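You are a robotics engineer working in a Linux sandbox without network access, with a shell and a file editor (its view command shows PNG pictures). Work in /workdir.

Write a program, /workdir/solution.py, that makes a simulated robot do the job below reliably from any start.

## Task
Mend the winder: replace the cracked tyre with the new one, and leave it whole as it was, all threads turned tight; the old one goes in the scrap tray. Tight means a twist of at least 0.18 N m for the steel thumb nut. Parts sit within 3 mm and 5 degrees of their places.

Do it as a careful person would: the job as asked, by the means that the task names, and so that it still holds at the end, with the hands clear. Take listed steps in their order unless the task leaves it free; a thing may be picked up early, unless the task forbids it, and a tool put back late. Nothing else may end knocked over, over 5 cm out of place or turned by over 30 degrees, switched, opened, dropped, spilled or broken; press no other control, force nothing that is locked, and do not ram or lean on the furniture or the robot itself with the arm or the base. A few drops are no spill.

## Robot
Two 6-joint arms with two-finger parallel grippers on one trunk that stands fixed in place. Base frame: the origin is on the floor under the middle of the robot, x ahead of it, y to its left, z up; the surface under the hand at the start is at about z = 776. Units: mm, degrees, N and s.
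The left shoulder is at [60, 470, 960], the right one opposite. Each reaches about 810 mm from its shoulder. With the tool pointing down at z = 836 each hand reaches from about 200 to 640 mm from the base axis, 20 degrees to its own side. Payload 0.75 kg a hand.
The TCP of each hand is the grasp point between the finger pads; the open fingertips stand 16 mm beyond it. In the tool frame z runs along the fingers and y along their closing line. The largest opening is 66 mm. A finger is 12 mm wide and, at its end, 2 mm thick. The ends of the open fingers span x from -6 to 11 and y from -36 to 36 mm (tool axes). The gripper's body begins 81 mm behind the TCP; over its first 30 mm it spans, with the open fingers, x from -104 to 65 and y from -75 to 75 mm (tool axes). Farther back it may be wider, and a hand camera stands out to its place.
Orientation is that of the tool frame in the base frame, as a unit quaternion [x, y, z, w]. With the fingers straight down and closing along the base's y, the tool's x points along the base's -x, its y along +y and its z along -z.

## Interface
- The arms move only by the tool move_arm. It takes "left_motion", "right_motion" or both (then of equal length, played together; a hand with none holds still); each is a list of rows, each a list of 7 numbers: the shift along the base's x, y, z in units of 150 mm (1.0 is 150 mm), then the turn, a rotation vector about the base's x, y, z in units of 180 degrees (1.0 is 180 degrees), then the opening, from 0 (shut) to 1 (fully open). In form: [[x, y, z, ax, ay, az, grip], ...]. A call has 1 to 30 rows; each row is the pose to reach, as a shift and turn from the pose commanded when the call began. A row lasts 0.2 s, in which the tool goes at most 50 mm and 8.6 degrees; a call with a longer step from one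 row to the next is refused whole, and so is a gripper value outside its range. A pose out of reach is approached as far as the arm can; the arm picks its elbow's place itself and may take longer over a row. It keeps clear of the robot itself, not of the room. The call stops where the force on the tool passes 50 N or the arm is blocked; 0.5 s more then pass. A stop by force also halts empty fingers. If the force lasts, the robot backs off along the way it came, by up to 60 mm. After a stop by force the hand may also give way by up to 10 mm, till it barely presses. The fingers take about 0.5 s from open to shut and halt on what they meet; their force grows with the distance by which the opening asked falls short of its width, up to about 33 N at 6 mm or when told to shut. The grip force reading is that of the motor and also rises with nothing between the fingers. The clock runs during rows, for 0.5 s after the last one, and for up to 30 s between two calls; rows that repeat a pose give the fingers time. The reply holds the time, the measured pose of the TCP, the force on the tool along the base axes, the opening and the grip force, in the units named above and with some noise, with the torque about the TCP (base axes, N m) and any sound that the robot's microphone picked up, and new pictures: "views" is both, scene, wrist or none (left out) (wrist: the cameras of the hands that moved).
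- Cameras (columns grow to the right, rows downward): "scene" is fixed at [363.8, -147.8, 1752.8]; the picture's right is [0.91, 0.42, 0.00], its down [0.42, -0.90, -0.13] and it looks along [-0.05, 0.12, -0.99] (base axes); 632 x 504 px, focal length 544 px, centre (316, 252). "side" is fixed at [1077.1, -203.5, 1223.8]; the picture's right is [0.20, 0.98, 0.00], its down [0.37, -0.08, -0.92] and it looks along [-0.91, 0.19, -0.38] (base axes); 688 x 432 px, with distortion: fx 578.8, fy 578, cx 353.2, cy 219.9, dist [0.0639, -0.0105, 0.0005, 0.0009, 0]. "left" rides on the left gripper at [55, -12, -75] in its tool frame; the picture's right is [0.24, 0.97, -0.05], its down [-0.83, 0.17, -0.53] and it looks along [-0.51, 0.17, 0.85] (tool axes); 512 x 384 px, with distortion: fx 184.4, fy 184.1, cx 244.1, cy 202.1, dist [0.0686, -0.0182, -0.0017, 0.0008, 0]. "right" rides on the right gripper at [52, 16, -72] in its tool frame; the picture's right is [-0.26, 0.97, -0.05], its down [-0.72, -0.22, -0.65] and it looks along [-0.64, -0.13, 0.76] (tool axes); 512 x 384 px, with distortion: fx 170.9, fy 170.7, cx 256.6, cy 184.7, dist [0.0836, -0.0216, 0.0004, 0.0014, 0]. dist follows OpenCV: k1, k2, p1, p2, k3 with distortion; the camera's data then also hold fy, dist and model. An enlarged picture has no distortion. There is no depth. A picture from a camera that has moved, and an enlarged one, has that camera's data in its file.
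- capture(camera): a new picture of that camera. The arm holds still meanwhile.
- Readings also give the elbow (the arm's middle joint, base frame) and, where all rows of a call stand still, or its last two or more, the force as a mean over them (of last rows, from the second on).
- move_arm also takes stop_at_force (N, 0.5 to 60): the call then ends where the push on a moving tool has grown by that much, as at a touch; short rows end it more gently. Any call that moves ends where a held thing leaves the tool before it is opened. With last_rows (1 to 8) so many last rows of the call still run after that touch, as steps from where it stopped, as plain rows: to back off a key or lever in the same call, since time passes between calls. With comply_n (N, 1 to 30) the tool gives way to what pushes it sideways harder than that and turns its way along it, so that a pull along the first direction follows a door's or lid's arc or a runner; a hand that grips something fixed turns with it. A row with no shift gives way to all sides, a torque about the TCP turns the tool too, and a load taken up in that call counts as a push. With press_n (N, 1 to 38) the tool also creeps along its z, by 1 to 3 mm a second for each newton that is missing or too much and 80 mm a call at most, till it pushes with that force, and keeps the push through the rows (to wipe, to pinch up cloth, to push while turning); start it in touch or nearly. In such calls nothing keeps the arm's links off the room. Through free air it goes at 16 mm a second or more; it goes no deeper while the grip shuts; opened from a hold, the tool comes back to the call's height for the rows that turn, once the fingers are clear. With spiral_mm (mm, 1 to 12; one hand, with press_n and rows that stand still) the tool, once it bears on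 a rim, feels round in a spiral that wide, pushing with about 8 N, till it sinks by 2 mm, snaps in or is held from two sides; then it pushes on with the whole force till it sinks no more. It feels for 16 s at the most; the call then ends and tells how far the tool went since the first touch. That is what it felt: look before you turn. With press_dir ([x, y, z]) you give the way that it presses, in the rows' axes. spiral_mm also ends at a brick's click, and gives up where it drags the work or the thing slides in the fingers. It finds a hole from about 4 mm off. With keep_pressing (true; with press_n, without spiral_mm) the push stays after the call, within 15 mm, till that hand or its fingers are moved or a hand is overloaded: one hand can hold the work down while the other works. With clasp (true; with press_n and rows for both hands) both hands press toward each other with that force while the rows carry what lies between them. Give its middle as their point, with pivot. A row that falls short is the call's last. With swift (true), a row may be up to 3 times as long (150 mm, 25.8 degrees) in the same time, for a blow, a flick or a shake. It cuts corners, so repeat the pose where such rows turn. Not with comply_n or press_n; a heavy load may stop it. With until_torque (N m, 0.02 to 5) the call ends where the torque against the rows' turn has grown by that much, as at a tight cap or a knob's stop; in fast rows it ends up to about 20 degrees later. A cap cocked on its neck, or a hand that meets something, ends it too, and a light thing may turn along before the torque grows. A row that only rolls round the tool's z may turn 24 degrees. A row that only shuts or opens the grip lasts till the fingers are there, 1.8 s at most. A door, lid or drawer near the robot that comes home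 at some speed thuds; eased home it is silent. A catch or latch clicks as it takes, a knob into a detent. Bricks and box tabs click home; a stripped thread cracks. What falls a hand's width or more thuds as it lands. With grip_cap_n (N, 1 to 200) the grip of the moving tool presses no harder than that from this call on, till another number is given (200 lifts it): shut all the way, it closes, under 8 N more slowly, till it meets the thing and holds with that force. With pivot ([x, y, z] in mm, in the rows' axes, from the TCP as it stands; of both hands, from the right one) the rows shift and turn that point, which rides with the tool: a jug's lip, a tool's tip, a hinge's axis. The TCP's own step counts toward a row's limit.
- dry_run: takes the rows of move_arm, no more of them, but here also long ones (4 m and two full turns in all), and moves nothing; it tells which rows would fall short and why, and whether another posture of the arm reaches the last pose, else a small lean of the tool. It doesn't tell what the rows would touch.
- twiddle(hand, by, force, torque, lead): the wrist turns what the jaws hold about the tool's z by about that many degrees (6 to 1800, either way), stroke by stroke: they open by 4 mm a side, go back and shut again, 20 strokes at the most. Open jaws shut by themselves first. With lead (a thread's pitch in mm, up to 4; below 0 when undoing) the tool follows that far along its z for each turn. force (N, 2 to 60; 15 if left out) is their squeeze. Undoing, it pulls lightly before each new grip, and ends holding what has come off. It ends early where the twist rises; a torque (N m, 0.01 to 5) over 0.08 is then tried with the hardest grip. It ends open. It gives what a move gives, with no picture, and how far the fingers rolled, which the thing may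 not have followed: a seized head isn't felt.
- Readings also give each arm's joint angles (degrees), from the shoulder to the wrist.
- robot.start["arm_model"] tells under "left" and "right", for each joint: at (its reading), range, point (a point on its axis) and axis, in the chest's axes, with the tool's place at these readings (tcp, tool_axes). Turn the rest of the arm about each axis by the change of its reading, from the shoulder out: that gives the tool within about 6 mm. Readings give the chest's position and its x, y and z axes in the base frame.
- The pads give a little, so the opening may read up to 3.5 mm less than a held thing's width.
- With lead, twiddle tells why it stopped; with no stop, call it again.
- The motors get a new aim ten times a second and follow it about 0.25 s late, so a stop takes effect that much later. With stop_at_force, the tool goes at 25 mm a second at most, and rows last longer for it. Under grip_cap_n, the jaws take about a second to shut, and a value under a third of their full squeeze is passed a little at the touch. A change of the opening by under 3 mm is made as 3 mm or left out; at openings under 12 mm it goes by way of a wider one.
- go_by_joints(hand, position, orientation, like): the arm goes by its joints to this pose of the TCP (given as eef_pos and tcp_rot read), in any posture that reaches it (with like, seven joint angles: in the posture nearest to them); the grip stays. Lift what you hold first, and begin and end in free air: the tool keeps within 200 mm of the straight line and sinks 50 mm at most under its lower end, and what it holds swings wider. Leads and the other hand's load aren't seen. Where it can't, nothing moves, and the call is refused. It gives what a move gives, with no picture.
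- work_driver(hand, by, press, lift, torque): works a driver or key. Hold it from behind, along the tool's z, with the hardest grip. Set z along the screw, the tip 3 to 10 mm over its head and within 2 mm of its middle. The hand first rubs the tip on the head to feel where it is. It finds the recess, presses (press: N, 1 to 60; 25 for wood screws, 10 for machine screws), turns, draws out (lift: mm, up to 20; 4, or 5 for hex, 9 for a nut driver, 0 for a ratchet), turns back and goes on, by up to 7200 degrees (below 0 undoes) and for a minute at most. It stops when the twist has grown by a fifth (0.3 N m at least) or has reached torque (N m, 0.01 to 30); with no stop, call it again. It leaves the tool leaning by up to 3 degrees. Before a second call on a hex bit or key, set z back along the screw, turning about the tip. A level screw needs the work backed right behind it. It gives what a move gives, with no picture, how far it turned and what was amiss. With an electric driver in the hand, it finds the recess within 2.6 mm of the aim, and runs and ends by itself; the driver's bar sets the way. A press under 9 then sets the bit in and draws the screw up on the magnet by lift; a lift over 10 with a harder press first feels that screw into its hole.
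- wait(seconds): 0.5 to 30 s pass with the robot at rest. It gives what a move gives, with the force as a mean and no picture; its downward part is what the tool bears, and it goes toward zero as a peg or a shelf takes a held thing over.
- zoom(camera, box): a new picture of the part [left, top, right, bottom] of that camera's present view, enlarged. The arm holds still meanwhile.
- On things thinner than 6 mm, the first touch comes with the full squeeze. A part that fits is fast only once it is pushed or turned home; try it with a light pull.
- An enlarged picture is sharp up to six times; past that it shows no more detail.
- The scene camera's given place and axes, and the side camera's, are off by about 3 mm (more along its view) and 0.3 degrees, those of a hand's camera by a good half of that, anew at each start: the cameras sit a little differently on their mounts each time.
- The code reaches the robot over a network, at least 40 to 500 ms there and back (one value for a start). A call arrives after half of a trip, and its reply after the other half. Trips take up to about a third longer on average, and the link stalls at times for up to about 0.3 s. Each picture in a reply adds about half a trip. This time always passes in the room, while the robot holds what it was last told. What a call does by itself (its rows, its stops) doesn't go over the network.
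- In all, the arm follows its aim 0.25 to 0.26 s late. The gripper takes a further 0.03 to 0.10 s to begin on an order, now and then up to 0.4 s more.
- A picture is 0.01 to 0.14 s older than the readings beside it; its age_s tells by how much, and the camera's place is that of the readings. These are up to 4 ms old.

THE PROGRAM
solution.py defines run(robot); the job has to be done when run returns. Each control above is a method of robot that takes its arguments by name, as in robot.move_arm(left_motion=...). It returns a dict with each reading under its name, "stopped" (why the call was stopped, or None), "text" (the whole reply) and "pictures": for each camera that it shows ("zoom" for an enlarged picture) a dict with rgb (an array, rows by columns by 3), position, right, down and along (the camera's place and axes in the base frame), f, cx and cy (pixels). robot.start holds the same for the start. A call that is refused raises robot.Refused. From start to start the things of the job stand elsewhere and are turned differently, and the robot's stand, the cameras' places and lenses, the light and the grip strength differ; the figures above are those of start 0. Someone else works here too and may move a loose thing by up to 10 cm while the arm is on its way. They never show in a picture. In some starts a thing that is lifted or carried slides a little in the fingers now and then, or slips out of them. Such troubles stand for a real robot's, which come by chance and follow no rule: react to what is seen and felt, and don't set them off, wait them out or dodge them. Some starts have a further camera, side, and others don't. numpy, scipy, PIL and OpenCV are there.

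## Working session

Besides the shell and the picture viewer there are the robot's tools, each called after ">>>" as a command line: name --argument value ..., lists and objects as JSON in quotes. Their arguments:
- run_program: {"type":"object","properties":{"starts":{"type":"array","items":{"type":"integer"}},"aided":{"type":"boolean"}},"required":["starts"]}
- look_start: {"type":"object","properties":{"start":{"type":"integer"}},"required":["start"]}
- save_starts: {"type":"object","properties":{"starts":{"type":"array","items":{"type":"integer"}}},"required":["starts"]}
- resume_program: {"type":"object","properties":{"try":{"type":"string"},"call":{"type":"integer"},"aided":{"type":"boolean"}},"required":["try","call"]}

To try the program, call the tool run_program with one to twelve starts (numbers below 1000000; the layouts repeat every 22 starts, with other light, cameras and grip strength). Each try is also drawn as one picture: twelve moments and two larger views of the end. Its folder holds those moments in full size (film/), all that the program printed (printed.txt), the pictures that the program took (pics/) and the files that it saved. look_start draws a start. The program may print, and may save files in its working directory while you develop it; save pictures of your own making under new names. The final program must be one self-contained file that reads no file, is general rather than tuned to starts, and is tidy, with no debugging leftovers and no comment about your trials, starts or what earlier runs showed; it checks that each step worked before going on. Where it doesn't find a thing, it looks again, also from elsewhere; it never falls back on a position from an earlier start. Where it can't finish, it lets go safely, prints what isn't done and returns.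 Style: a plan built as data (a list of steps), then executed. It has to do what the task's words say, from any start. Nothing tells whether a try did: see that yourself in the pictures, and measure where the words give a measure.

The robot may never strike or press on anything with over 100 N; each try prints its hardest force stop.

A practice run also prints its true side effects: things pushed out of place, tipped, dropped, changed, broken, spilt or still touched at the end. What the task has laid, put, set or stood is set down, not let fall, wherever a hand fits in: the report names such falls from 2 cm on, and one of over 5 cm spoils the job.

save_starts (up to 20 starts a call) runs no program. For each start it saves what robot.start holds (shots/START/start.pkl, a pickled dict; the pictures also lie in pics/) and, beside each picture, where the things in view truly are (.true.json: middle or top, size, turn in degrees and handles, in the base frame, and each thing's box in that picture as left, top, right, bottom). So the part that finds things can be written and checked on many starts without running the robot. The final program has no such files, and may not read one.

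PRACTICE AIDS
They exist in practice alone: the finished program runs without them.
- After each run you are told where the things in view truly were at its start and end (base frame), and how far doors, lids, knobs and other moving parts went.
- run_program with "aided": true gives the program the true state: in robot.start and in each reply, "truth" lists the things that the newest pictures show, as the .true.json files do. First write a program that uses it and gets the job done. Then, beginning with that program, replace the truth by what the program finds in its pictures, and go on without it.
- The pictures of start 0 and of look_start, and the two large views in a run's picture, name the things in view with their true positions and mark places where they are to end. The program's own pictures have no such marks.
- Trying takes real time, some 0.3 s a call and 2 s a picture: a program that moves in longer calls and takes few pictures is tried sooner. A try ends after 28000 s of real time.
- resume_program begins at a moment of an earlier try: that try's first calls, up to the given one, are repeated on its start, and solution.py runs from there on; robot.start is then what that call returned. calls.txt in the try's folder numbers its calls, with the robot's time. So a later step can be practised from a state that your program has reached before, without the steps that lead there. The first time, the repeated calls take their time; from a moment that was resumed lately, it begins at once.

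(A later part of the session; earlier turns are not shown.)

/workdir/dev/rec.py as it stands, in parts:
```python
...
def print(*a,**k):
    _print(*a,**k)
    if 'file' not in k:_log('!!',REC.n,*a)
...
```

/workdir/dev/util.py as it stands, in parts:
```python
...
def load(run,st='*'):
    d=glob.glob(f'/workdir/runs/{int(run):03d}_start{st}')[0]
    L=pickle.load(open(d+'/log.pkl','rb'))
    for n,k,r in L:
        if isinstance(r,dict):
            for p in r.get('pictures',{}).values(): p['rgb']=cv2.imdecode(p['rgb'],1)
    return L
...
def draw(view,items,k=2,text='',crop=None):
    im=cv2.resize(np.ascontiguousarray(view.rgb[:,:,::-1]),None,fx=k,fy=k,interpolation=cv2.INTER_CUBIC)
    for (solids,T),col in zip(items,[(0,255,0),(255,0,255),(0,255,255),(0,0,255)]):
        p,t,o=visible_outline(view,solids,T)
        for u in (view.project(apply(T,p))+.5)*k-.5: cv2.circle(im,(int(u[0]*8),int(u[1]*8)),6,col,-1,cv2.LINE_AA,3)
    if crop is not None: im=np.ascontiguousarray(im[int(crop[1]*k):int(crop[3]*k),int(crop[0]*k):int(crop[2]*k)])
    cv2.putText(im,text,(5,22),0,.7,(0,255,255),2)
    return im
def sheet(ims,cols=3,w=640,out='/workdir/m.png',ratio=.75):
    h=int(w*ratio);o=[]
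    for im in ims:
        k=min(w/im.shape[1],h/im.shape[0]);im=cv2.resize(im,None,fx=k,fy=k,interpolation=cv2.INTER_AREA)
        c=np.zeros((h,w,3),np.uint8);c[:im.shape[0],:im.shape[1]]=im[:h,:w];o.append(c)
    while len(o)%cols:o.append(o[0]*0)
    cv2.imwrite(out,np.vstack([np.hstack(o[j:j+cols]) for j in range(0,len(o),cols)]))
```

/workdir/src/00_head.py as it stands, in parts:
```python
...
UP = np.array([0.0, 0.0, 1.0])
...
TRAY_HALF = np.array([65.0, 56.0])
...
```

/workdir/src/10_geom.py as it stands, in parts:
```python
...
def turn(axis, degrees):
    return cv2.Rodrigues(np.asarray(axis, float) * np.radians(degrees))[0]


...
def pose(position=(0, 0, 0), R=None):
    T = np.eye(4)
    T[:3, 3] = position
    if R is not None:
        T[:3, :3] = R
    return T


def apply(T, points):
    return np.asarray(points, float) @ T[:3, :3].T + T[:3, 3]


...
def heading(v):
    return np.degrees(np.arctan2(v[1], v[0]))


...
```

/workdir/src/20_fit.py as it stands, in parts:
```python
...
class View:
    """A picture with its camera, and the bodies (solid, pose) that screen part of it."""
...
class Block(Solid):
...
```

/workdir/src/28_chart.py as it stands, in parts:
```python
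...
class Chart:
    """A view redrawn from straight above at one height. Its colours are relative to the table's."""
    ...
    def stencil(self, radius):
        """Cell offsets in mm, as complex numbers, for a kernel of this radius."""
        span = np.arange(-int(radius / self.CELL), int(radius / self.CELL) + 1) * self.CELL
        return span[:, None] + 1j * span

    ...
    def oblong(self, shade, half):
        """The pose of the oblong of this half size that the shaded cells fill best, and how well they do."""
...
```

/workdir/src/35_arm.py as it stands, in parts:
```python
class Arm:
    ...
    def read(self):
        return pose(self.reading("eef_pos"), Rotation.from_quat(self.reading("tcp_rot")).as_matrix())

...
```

View /workdir/runs/037_start220011/film.png

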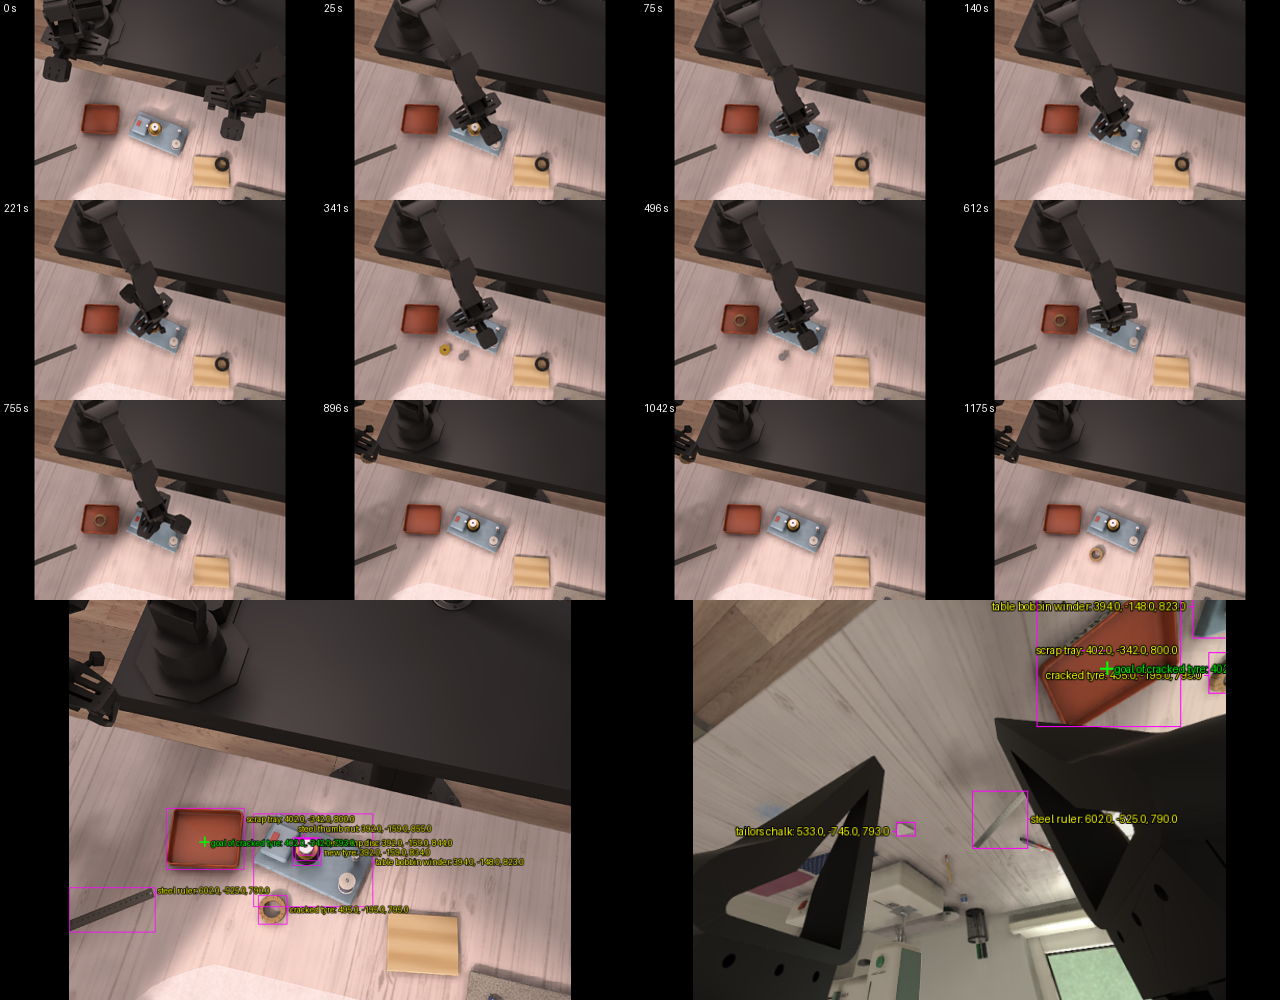

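```bash
cd /workdir && cat runs/037_start220011/pics/585_scene.json | head -c 600; echo; cat > /tmp/t1.py <<'E'
exec(open('/workdir/dev/util.py').read())
def pic(f):
    j=json.load(open(f[:-4]+'.json'));j['rgb']=cv2.imread(f)[:,:,::-1].copy();return j
d='/workdir/runs/037_start220011/pics/'
ims=[]
for f in [sorted(glob.glob(d+'*_scene.png'))[1]]+[d+n+'.png' for n in('585_scene','586_side','589_left','612_right')]:
    v=View(pic(f));c=Chart(v,790+16)
    T,s=c.oblong((c.colour[...,2]-.26)/.2,TRAY_HALF)
    m=norm(c.points[...,:2]-(402,-342),axis=2)<45
    print(f[-14:],T[:3,3],heading(T[:,0]),round(s,2),c.table,np.percentile(c.colour[m&c.seen],[10,50,90],axis=0).T.ravel() if (m&c.seen).any() else None)
    ims.append(draw(v,[([Block((-65,-56,-5),(65,56,0))],T)],1))
sheet(ims,3,520)
E
python3 /tmp/t1.py
```

```text
{"position": [630.7, -73.7, 1739.5], "right": [-0.2312, 0.9729, 0.0], "down": [0.9075, 0.2157, -0.3605], "along": [-0.3507, -0.0833, -0.9328], "f": 692.4, "cx": 316.0, "cy": 252.0, "age_s": 0.113}
/008_scene.png [ 398. -346.  806.] 100.0 0.8 [5.39 0.17 0.14] [-0.72 -0.61 -0.56  0.53  0.58  0.67  0.39  0.41  0.46]
/585_scene.png [ 398. -346.  806.] 100.0 0.63 [5.39 0.18 0.14] [-0.94 -0.74 -0.65  0.33  0.49  0.65  0.13  0.36  0.45]
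s/586_side.png [620. 558. 806.] 0.0 0.71 [5.34 0.09 0.06] [-1.25 -0.88 -0.65  0.4   0.81  0.88  0.16  0.56  0.6 ]
s/589_left.png [ 438. -548.  806.] 112.0 0.72 [5.34 0.17 0.14] [-1.56 -1.31 -1.26 -0.09 -0.06 -0.   -0.1  -0.07  0.  ]
/612_right.png [ 408. -334.  806.] 104.0 0.89 [5.   0.14 0.07] [-0.84 -0.56 -0.47  0.59  0.69  0.72  0.45  0.5   0.52]
```

View /workdir/m.png

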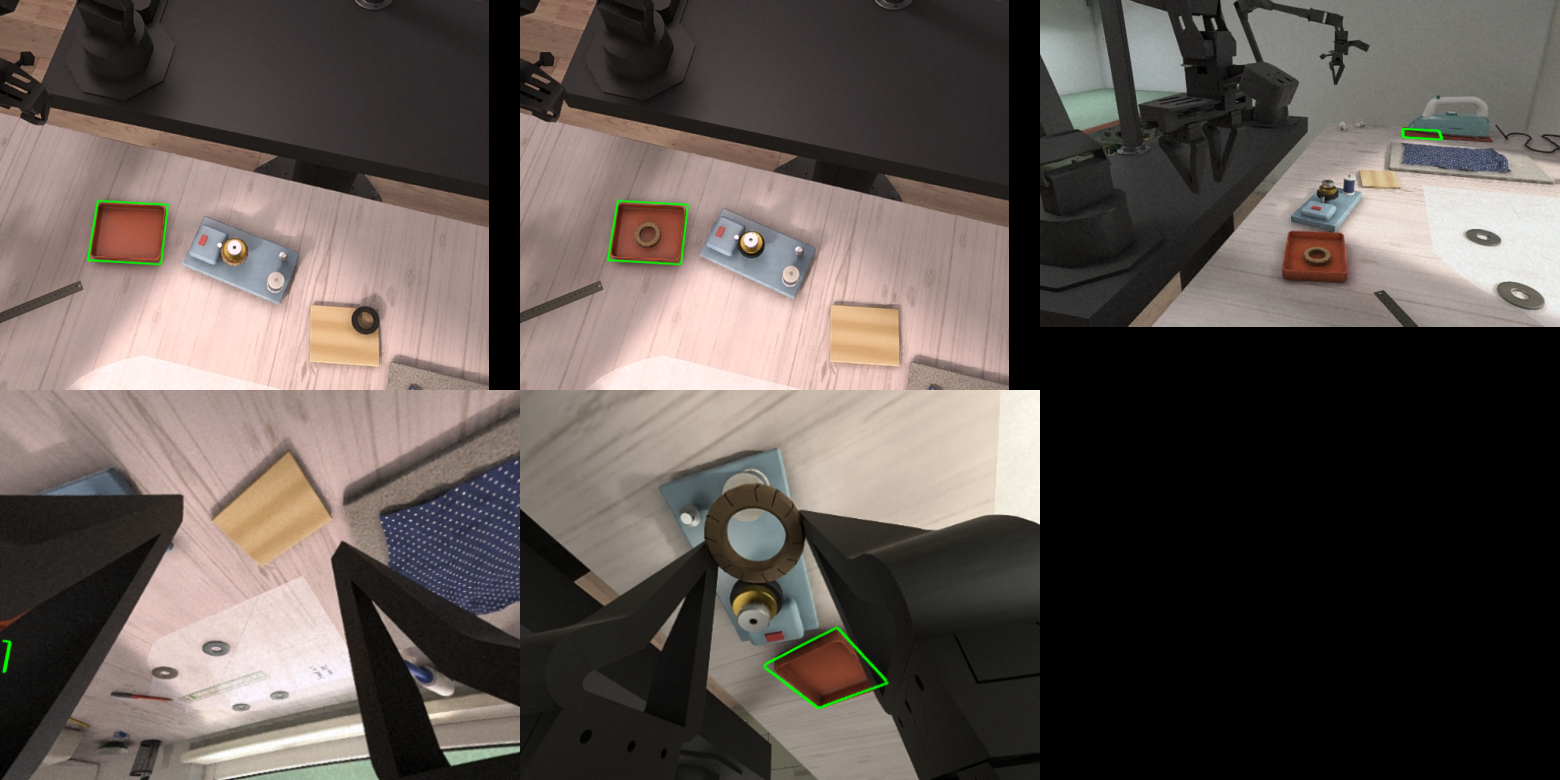

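```bash
cd /workdir && ls runs | sed 's/_start.*//' | sort | uniq -c | tr '\n' ' '; ls shots | tr '\n' ' '; ls shots/0 shots/0/pics; ls runs/036_start342/film | head -30; du -sh runs; cat shots/0/pics/*scene.true.json | head -c 1500
```

```text
      1 003       1 004       3 005       1 006       1 007       1 008       1 009       1 010       1 011       1 012       1 013       1 014       1 015       6 016       3 017      12 018       4 019       4 020      12 021       8 022       8 023       1 024       1 025       8 026      11 027      11 028      12 029      12 030       5 031       1 032       1 033       1 034      12 035      12 036      10 037 0 1 10 11 12 13 14 15 16 17 18 19 2 20 21 22 23 24 25 26 27 28 29 3 30 31 32 33 34 35 36 37 38 39 4 5 6 7 8 9 shots/0:
pics
start.pkl

shots/0/pics:
000_left.json
000_left.png
000_left.true.json
000_right.json
000_right.png
000_right.true.json
000_scene.json
000_scene.png
000_scene.true.json
000_side.json
000_side.png
000_side.true.json
00_0s.png
01_14s.png
02_49s.png
03_82s.png
04_117s.png
05_165s.png
06_227s.png
07_317s.png
08_439s.png
09_514s.png
10_604s.png
11_630s.png
14G	runs
{"time_s": 0.0, "things": [{"name": "table bobbin winder", "centre": [397.0, -50.0, 808.0], "size": [182.0, 96.0, 65.0], "yaw": -40.0, "tilt": 0, "foot_top_z": [776.0, 841.0], "box": [312, 223, 403, 338]}, {"name": "new tyre", "centre": [471.0, -271.0, 789.0], "size": [46.0, 46.0, 11.0], "yaw": 9.0, "tilt": 0, "foot_top_z": [783.0, 794.0], "box": [329, 400, 356, 428]}, {"name": "brass clamp disc", "centre": [406.0, -57.0, 829.0], "size": [36.0, 36.0, 9.0], "yaw": -40.0, "tilt": 0, "foot_top_z": [824.0, 833.0], "box": [351, 273, 372, 295]}, {"name": "steel thumb nut", "centre": [406.0, -57.0, 840.0], "size": [25.0, 25.0, 13.0], "yaw": -40.0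, "tilt": 0, "foot_top_z": [833.0, 846.0], "box": [355, 276, 370, 291]}, {"name": "cracked tyre", "centre": [406.0, -57.0, 819.0], "size": [46.0, 46.0, 11.0], "yaw": -40.0, "tilt": 0, "foot_top_z": [814.0, 824.0], "box": [348, 271, 375, 298]}, {"name": "scrap", "top": [472.0, 136.0, 780.0], "size": [129.0, 108.0], "yaw": 100.0}, {"name": "scrap tray", "centre": [472.0, 136.0, 787.0], "size": [136.0, 114.0, 23.0], "yaw": 100.0, "tilt": 0, "foot_top_z": [775.0, 799.0], "box": [398, 161, 476, 248]}, {"name": "spare tyre board", "centre": [467.0, -257.0, 779.0], "size": [114.0, 99.0, 8.0], "yaw": 72.0, "tilt": 0, "foot_top_z": [775.0, 783.0], "box": [301, 368, 386, 449]}]}
```

```bash
cd /workdir && cat > dev/trayset.py <<'E'
exec(open('/workdir/dev/util.py').read())
def pic(f):
    j=json.load(open(f[:-4]+'.json'));j['rgb']=cv2.imread(f)[:,:,::-1].copy();return j
if __name__=='__main__':
    out=[];seen=set()
    for d in sorted(glob.glob('/workdir/runs/0*_start*'),reverse=True):
        st=d.split('start')[1]
        if st in seen or int(d.split('/')[-1][:3])<16: continue
        sc=sorted(glob.glob(d+'/pics/*_scene.png'));sd=sorted(glob.glob(d+'/pics/*_side.png'))
        if len(sc)<3: continue
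        seen.add(st)
        c=Chart(View(pic(sc[1])),792)
        T,s=c.oblong((c.colour[...,2]-.26)/.2,TRAY_HALF)
        loc=np.abs(apply(inv(T),c.points)[...,:2]);m=np.all(loc<TRAY_HALF-8,axis=2)&c.seen
        c2=Chart(View(pic(sc[-1])),792)
        T2,s2=c2.oblong((c2.colour[...,2]-.26)/.2,TRAY_HALF)
        print(d[14:],T[:2,3],'%.2f %.2f'%(s,s2),'%.0f'%norm((T-T2)[:2,3]),'red',np.percentile(c.colour[m][:,2],[10,50]),'seen %.2f'%(m.sum()/(57*48)),flush=True)
        out.append((d,T,[sc[1],sc[-1]]+sd[1:2]))
    pickle.dump(out,open('/workdir/dev/trayset.pkl','wb'))
E
python3 dev/trayset.py
```

```text
037_start88005 [ 450. -212.] 0.98 0.89 2 red [0.52 0.58] seen 1.00
037_start66004 [ 388. -366.] 0.96 0.90 3 red [0.67 0.72] seen 1.00
037_start44003 [ 350. -226.] 0.91 0.84 0 red [0.71 0.75] seen 1.00
037_start22002 [522. 194.] 0.97 0.89 2 red [0.64 0.68] seen 1.00
037_start220011 [ 394. -350.] 0.80 0.79 8 red [0.38 0.41] seen 1.00
037_start198010 [386. 234.] 0.98 0.86 0 red [0.46 0.49] seen 1.00
037_start176009 [ 420. -256.] 0.95 0.88 2 red [0.59 0.63] seen 1.00
037_start154008 [450. 200.] 0.96 0.88 6 red [0.56 0.59] seen 1.00
037_start132007 [ 458. -170.] 0.96 0.84 0 red [0.46 0.48] seen 1.00
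037_start110006 [ 356. -270.] 0.99 0.89 0 red [0.53 0.55] seen 1.00
036_start353 [494. 208.] 0.99 0.92 0 red [0.67 0.72] seen 1.00
036_start352 [476. 126.] 0.94 0.87 2 red [0.74 0.76] seen 1.00
036_start351 [ 524. -182.] 1.00 0.92 2 red [0.66 0.69] seen 1.00
036_start350 [ 500. -264.] 0.93 0.84 0 red [0.64 0.7 ] seen 1.00
036_start349 [392. 198.] 0.96 0.86 2 red [0.54 0.56] seen 1.00
036_start348 [ 392. -146.] 0.87 0.78 2 red [0.54 0.59] seen 1.00
036_start347 [462. 244.] 0.93 0.86 0 red [0.64 0.69] seen 1.00
036_start346 [506. 252.] 0.96 0.88 6 red [0.7  0.72] seen 1.00
036_start345 [ 462. -124.] 0.98 0.92 3 red [0.74 0.78] seen 1.00
036_start344 [ 390. -296.] 0.97 0.90 0 red [0.65 0.7 ] seen 1.00
036_start343 [ 452. -224.] 0.97 0.86 0 red [0.48 0.52] seen 1.00
036_start342 [446. 180.] 0.94 0.81 0 red [0.49 0.54] seen 1.00
035_start341 [ 402. -348.] 0.99 0.90 0 red [0.56 0.7 ] seen 1.00
035_start340 [394. 228.] 0.95 0.81 0 red [0.44 0.48] seen 1.00
035_start339 [ 420. -254.] 0.95 0.91 0 red [0.75 0.82] seen 1.00
035_start338 [450. 198.] 0.97 0.90 2 red [0.67 0.7 ] seen 1.00
035_start337 [ 462. -164.] 0.94 0.85 0 red [0.53 0.57] seen 1.00
035_start336 [ 356. -282.] 0.99 0.89 0 red [0.55 0.58] seen 1.00
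035_start335 [ 456. -218.] 0.96 0.86 7 red [0.47 0.51] seen 1.00
035_start334 [ 392. -370.] 0.97 0.89 2 red [0.66 0.7 ] seen 1.00
035_start333 [ 358. -226.] 0.87 0.77 6 red [0.53 0.57] seen 1.00
035_start332 [528. 198.] 0.97 0.89 3 red [0.67 0.7 ] seen 1.00
035_start331 [500. 202.] 0.99 0.93 0 red [0.83 0.86] seen 1.00
035_start330 [472. 134.] 0.95 0.87 2 red [0.68 0.72] seen 1.00
031_start235 [ 464. -118.] 0.98 0.89 2 red [0.55 0.58] seen 1.00
031_start232 [442. 184.] 0.94 0.85 2 red [0.55 0.59] seen 1.00
031_start229 [ 414. -260.] 0.94 0.85 2 red [0.58 0.62] seen 1.00
031_start228 [446. 198.] 0.98 0.90 0 red [0.65 0.68] seen 1.00
031_start227 [ 454. -166.] 0.92 0.85 3 red [0.64 0.68] seen 1.00
030_start241 [ 530. -180.] 0.99 0.90 0 red [0.57 0.61] seen 1.00
030_start240 [ 506. -258.] 0.97 0.88 0 red [0.57 0.61] seen 1.00
030_start239 [400. 210.] 0.90 0.80 0 red [0.62 0.64] seen 1.00
030_start238 [ 398. -152.] 0.76 0.66 0 red [0.55 0.59] seen 1.00
030_start237 [460. 232.] 0.94 0.80 0 red [0.45 0.48] seen 1.00
030_start236 [506. 256.] 0.97 0.86 0 red [0.55 0.57] seen 1.00
030_start234 [ 394. -298.] 0.98 0.92 0 red [0.64 0.68] seen 1.00
030_start233 [ 460. -226.] 0.97 0.87 2 red [0.54 0.58] seen 1.00
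030_start231 [ 400. -344.] 0.95 0.80 0 red [0.43 0.47] seen 1.00
030_start221 [500. 208.] 0.99 0.94 2 red [0.83 0.87] seen 1.00
029_start230 [382. 230.] 0.97 0.91 0 red [0.73 0.82] seen 1.00
029_start226 [ 362. -284.] 0.99 0.90 0 red [0.56 0.58] seen 1.00
029_start225 [ 446. -212.] 0.98 0.90 0 red [0.62 0.67] seen 1.00
029_start224 [ 384. -364.] 0.94 0.84 0 red [0.52 0.56] seen 1.00
029_start223 [ 350. -222.] 0.89 0.81 6 red [0.57 0.6 ] seen 1.00
029_start222 [526. 194.] 0.99 0.91 3 red [0.6  0.65] seen 1.00
029_start220 [476. 132.] 0.94 0.87 0 red [0.8  0.82] seen 1.00
029_start123 [ 452. -226.] 0.99 0.89 2 red [0.52 0.56] seen 1.00
028_start131 [ 532. -176.] 0.99 0.90 4 red [0.54 0.57] seen 1.00
028_start130 [ 494. -262.] 0.97 0.86 2 red [0.5  0.53] seen 1.00
028_start129 [394. 208.] 0.95 0.86 2 red [0.61 0.64] seen 1.00
028_start128 [ 394. -148.] 0.86 0.75 0 red [0.52 0.54] seen 1.00
028_start127 [462. 232.] 0.95 0.86 0 red [0.52 0.56] seen 1.00
028_start126 [506. 244.] 0.95 0.87 0 red [0.74 0.76] seen 1.00
028_start125 [ 462. -126.] 0.98 0.86 3 red [0.5  0.56] seen 1.00
028_start124 [ 392. -294.] 0.98 0.91 2 red [0.56 0.59] seen 1.00
028_start122 [450. 184.] 0.94 0.85 0 red [0.55 0.6 ] seen 1.00
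028_start121 [ 404. -352.] 0.99 0.87 0 red [0.48 0.52] seen 1.00
027_start120 [398. 242.] 0.98 0.90 7 red [0.65 0.68] seen 0.99
027_start119 [ 418. -258.] 0.94 0.85 2 red [0.56 0.6 ] seen 1.00
027_start118 [442. 200.] 0.97 0.89 2 red [0.62 0.65] seen 1.00
027_start117 [ 462. -166.] 0.96 0.88 3 red [0.63 0.67] seen 1.00
027_start116 [ 356. -276.] 0.99 0.91 0 red [0.68 0.71] seen 1.00
027_start115 [ 448. -212.] 0.97 0.90 0 red [0.64 0.72] seen 1.00
027_start114 [ 388. -370.] 0.93 0.83 0 red [0.58 0.63] seen 1.00
027_start113 [ 352. -228.] 0.92 0.84 0 red [0.63 0.66] seen 1.00
027_start112 [520. 192.] 0.95 0.87 2 red [0.76 0.81] seen 1.00
027_start111 [490. 202.] 0.99 0.92 0 red [0.72 0.75] seen 1.00
027_start110 [466. 140.] 0.92 0.83 7 red [0.69 0.71] seen 1.00
026_start4 [ 388. -366.] 0.96 0.89 2 red [0.66 0.74] seen 1.00
026_start3 [ 352. -220.] 0.94 0.94 0 red [0.57 0.58] seen 1.00
026_start20 [ 510. -272.] 0.94 0.94 0 red [0.5  0.53] seen 1.00
026_start19 [396. 206.] 0.95 0.87 0 red [0.69 0.73] seen 1.00
026_start17 [468. 238.] 0.92 0.84 2 red [0.74 0.79] seen 1.00
026_start14 [ 392. -302.] 0.95 0.86 6 red [0.52 0.56] seen 1.00
026_start11 [ 394. -358.] 0.98 0.87 0 red [0.49 0.54] seen 1.00
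026_start10 [394. 236.] 0.98 0.90 0 red [0.6  0.63] seen 1.00
023_start7 [ 470. -164.] 0.95 0.87 0 red [0.61 0.67] seen 1.00
023_start6 [ 360. -278.] 0.99 0.92 2 red [0.67 0.71] seen 1.00
023_start32 [392. 234.] 0.99 0.90 2 red [0.5  0.54] seen 1.00
023_start31 [ 424. -258.] 0.98 0.90 3 red [0.62 0.67] seen 1.00
023_start16 [508. 252.] 0.88 0.82 2 red [0.91 0.92] seen 1.00
022_start21 [ 522. -178.] 1.00 0.92 8 red [0.65 0.69] seen 1.00
022_start15 [ 454. -122.] 0.98 0.91 7 red [0.64 0.69] seen 1.00
021_start24 [518. 200.] 0.95 0.88 2 red [0.66 0.72] seen 1.00
021_start18 [ 396. -148.] 0.79 0.69 0 red [0.55 0.61] seen 1.00
021_start13 [ 456. -228.] 0.97 0.90 0 red [0.62 0.68] seen 1.00
020_start8 [450. 202.] 0.97 0.89 0 red [0.56 0.59] seen 1.00
020_start2 [524. 192.] 0.97 0.89 6 red [0.67 0.71] seen 1.00
020_start12 [446. 182.] 0.95 0.86 2 red [0.56 0.6 ] seen 1.00
018_start9 [ 420. -254.] 0.96 0.82 0 red [0.45 0.48] seen 1.00
018_start5 [ 446. -224.] 0.97 0.97 0 red [0.54 0.59] seen 1.00
018_start1 [498. 198.] 0.99 0.99 0 red [0.75 0.8 ] seen 1.00
018_start0 [474. 134.] 0.94 0.94 0 red [0.74 0.77] seen 1.00
```

```bash
cd /workdir && cat > /tmp/t2.py <<'E'
__name__='x'
exec(open('/workdir/dev/trayset.py').read())
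S=pickle.load(open('/workdir/dev/trayset.pkl','rb'))
def oblong(self,shade,half):
    weights, fits = ((np.clip(shade, 0, 1) - 0.5) * self.seen).astype(np.float32), []
    for yaw in range(0, 180, 8):
        cells = self.stencil(norm(half) + 14) * np.exp(-1j * np.radians(yaw))
        beyond = np.maximum(np.abs(cells.real) - half[0], np.abs(cells.imag) - half[1])
        inner, border = np.clip(-beyond / 8, 0, 1), np.clip(beyond / 8, 0, 1) * (beyond < 14)
        kernel = inner / inner.sum() - border / border.sum()
        scores = cv2.filter2D(weights, -1, kernel,borderType=cv2.BORDER_CONSTANT)
        fits.append((scores.max(), yaw, scores.argmax(), kernel))
    score, yaw, cell, kernel = max(fits)
    in_view = cv2.filter2D(self.seen / 2, -1, np.abs(kernel),borderType=cv2.BORDER_CONSTANT).flat[cell]
    return pose(self.points.reshape(-1, 3)[cell], turn(UP, yaw)), score / max(in_view, 0.25),in_view
def shade(c):
    red=ndimage.grey_closing(c.colour[...,2]*c.seen,9)
    full=max(cv2.blur(red,(13,13)).max(),0.4)
    return (red/full-0.5)/0.3
R=[]
for d,T,fs in S:
    row=[]
    for i,f in enumerate(fs):
        c=Chart(View(pic(f)),792)
        U,s,iv=oblong(c,shade(c),TRAY_HALF)
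        e=norm((U-T)[:2,3])
        c.seen&=norm((c.points-T[:3,3])[...,:2],axis=2)>115
        U2,s2,iv2=oblong(c,shade(c),TRAY_HALF) if i!=1 else (T,0,0)
        R.append((i,d[14:],s,iv,e,s2,iv2,U2[:2,3]))
for i in range(3):
    r=[x for x in R if x[0]==i]
    print('kind',i,len(r),'true score pct',np.percentile([x[2] for x in r],[0,5,50]))
    for x in sorted(r,key=lambda x:x[2])[:6]: print('   low',x[1],'%.2f iv %.2f e %.0f'%x[2:5])
    for x in sorted(r,key=lambda x:-x[4])[:3]: print('   err',x[1],'%.2f iv %.2f e %.0f'%x[2:5])
    for x in sorted(r,key=lambda x:-x[5])[:5]: print('   false',x[1],'%.2f iv %.2f'%x[5:7],x[7])
E
time python3 /tmp/t2.py
```

```text
kind 0 103 true score pct [0.8  0.9  0.97]
   low 030_start238 0.80 iv 1.00 e 0
   low 021_start18 0.83 iv 1.00 e 0
   low 028_start128 0.86 iv 1.00 e 0
   low 035_start341 0.87 iv 1.00 e 2
   low 035_start333 0.89 iv 1.00 e 0
   low 036_start348 0.90 iv 1.00 e 0
   err 037_start198010 0.99 iv 0.97 e 2
   err 036_start347 0.95 iv 1.00 e 2
   err 035_start341 0.87 iv 1.00 e 2
   false 036_start350 0.70 iv 0.31 [ 470. -200.]
   false 026_start20 0.69 iv 0.31 [ 480. -208.]
   false 031_start235 0.69 iv 0.31 [490. -52.]
   false 035_start336 0.69 iv 0.31 [ 344. -212.]
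   false 029_start226 0.69 iv 0.31 [ 350. -214.]
kind 1 103 true score pct [0.78 0.88 0.96]
   low 030_start238 0.78 iv 1.00 e 0
   low 035_start341 0.80 iv 1.00 e 2
   low 021_start18 0.81 iv 1.00 e 0
   low 035_start333 0.84 iv 1.00 e 6
   low 028_start128 0.86 iv 1.00 e 0
   low 036_start342 0.88 iv 1.00 e 0
   err 022_start21 0.98 iv 1.00 e 8
   err 037_start220011 0.98 iv 1.00 e 8
   err 035_start335 0.97 iv 1.00 e 7
   false 037_start88005 0.00 iv 0.00 [ 450. -212.]
   false 037_start66004 0.00 iv 0.00 [ 388. -366.]
   false 037_start44003 0.00 iv 0.00 [ 350. -226.]
   false 037_start22002 0.00 iv 0.00 [522. 194.]
   false 037_start220011 0.00 iv 0.00 [ 394. -350.]
kind 2 99 true score pct [0.16 0.61 0.78]
   low 023_start7 0.16 iv 1.00 e 64
   low 036_start349 0.46 iv 1.00 e 46
   low 027_start110 0.56 iv 1.00 e 26
   low 031_start232 0.60 iv 0.16 e 489
   low 020_start2 0.61 iv 0.93 e 6
   low 022_start15 0.61 iv 0.16 e 256
   err 031_start232 0.60 iv 0.16 e 489
   err 022_start15 0.61 iv 0.16 e 256
   err 023_start7 0.16 iv 1.00 e 64
   false 036_start343 0.79 iv 0.32 [ 416. -286.]
   false 029_start226 0.75 iv 0.64 [568. 538.]
   false 023_start31 0.75 iv 0.32 [ 382. -316.]
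   false 030_start240 0.73 iv 0.31 [ 462. -314.]
   false 031_start229 0.73 iv 0.32 [ 402. -188.]
real	1m45.906s
user	2m10.249s
sys	0m3.486s
```

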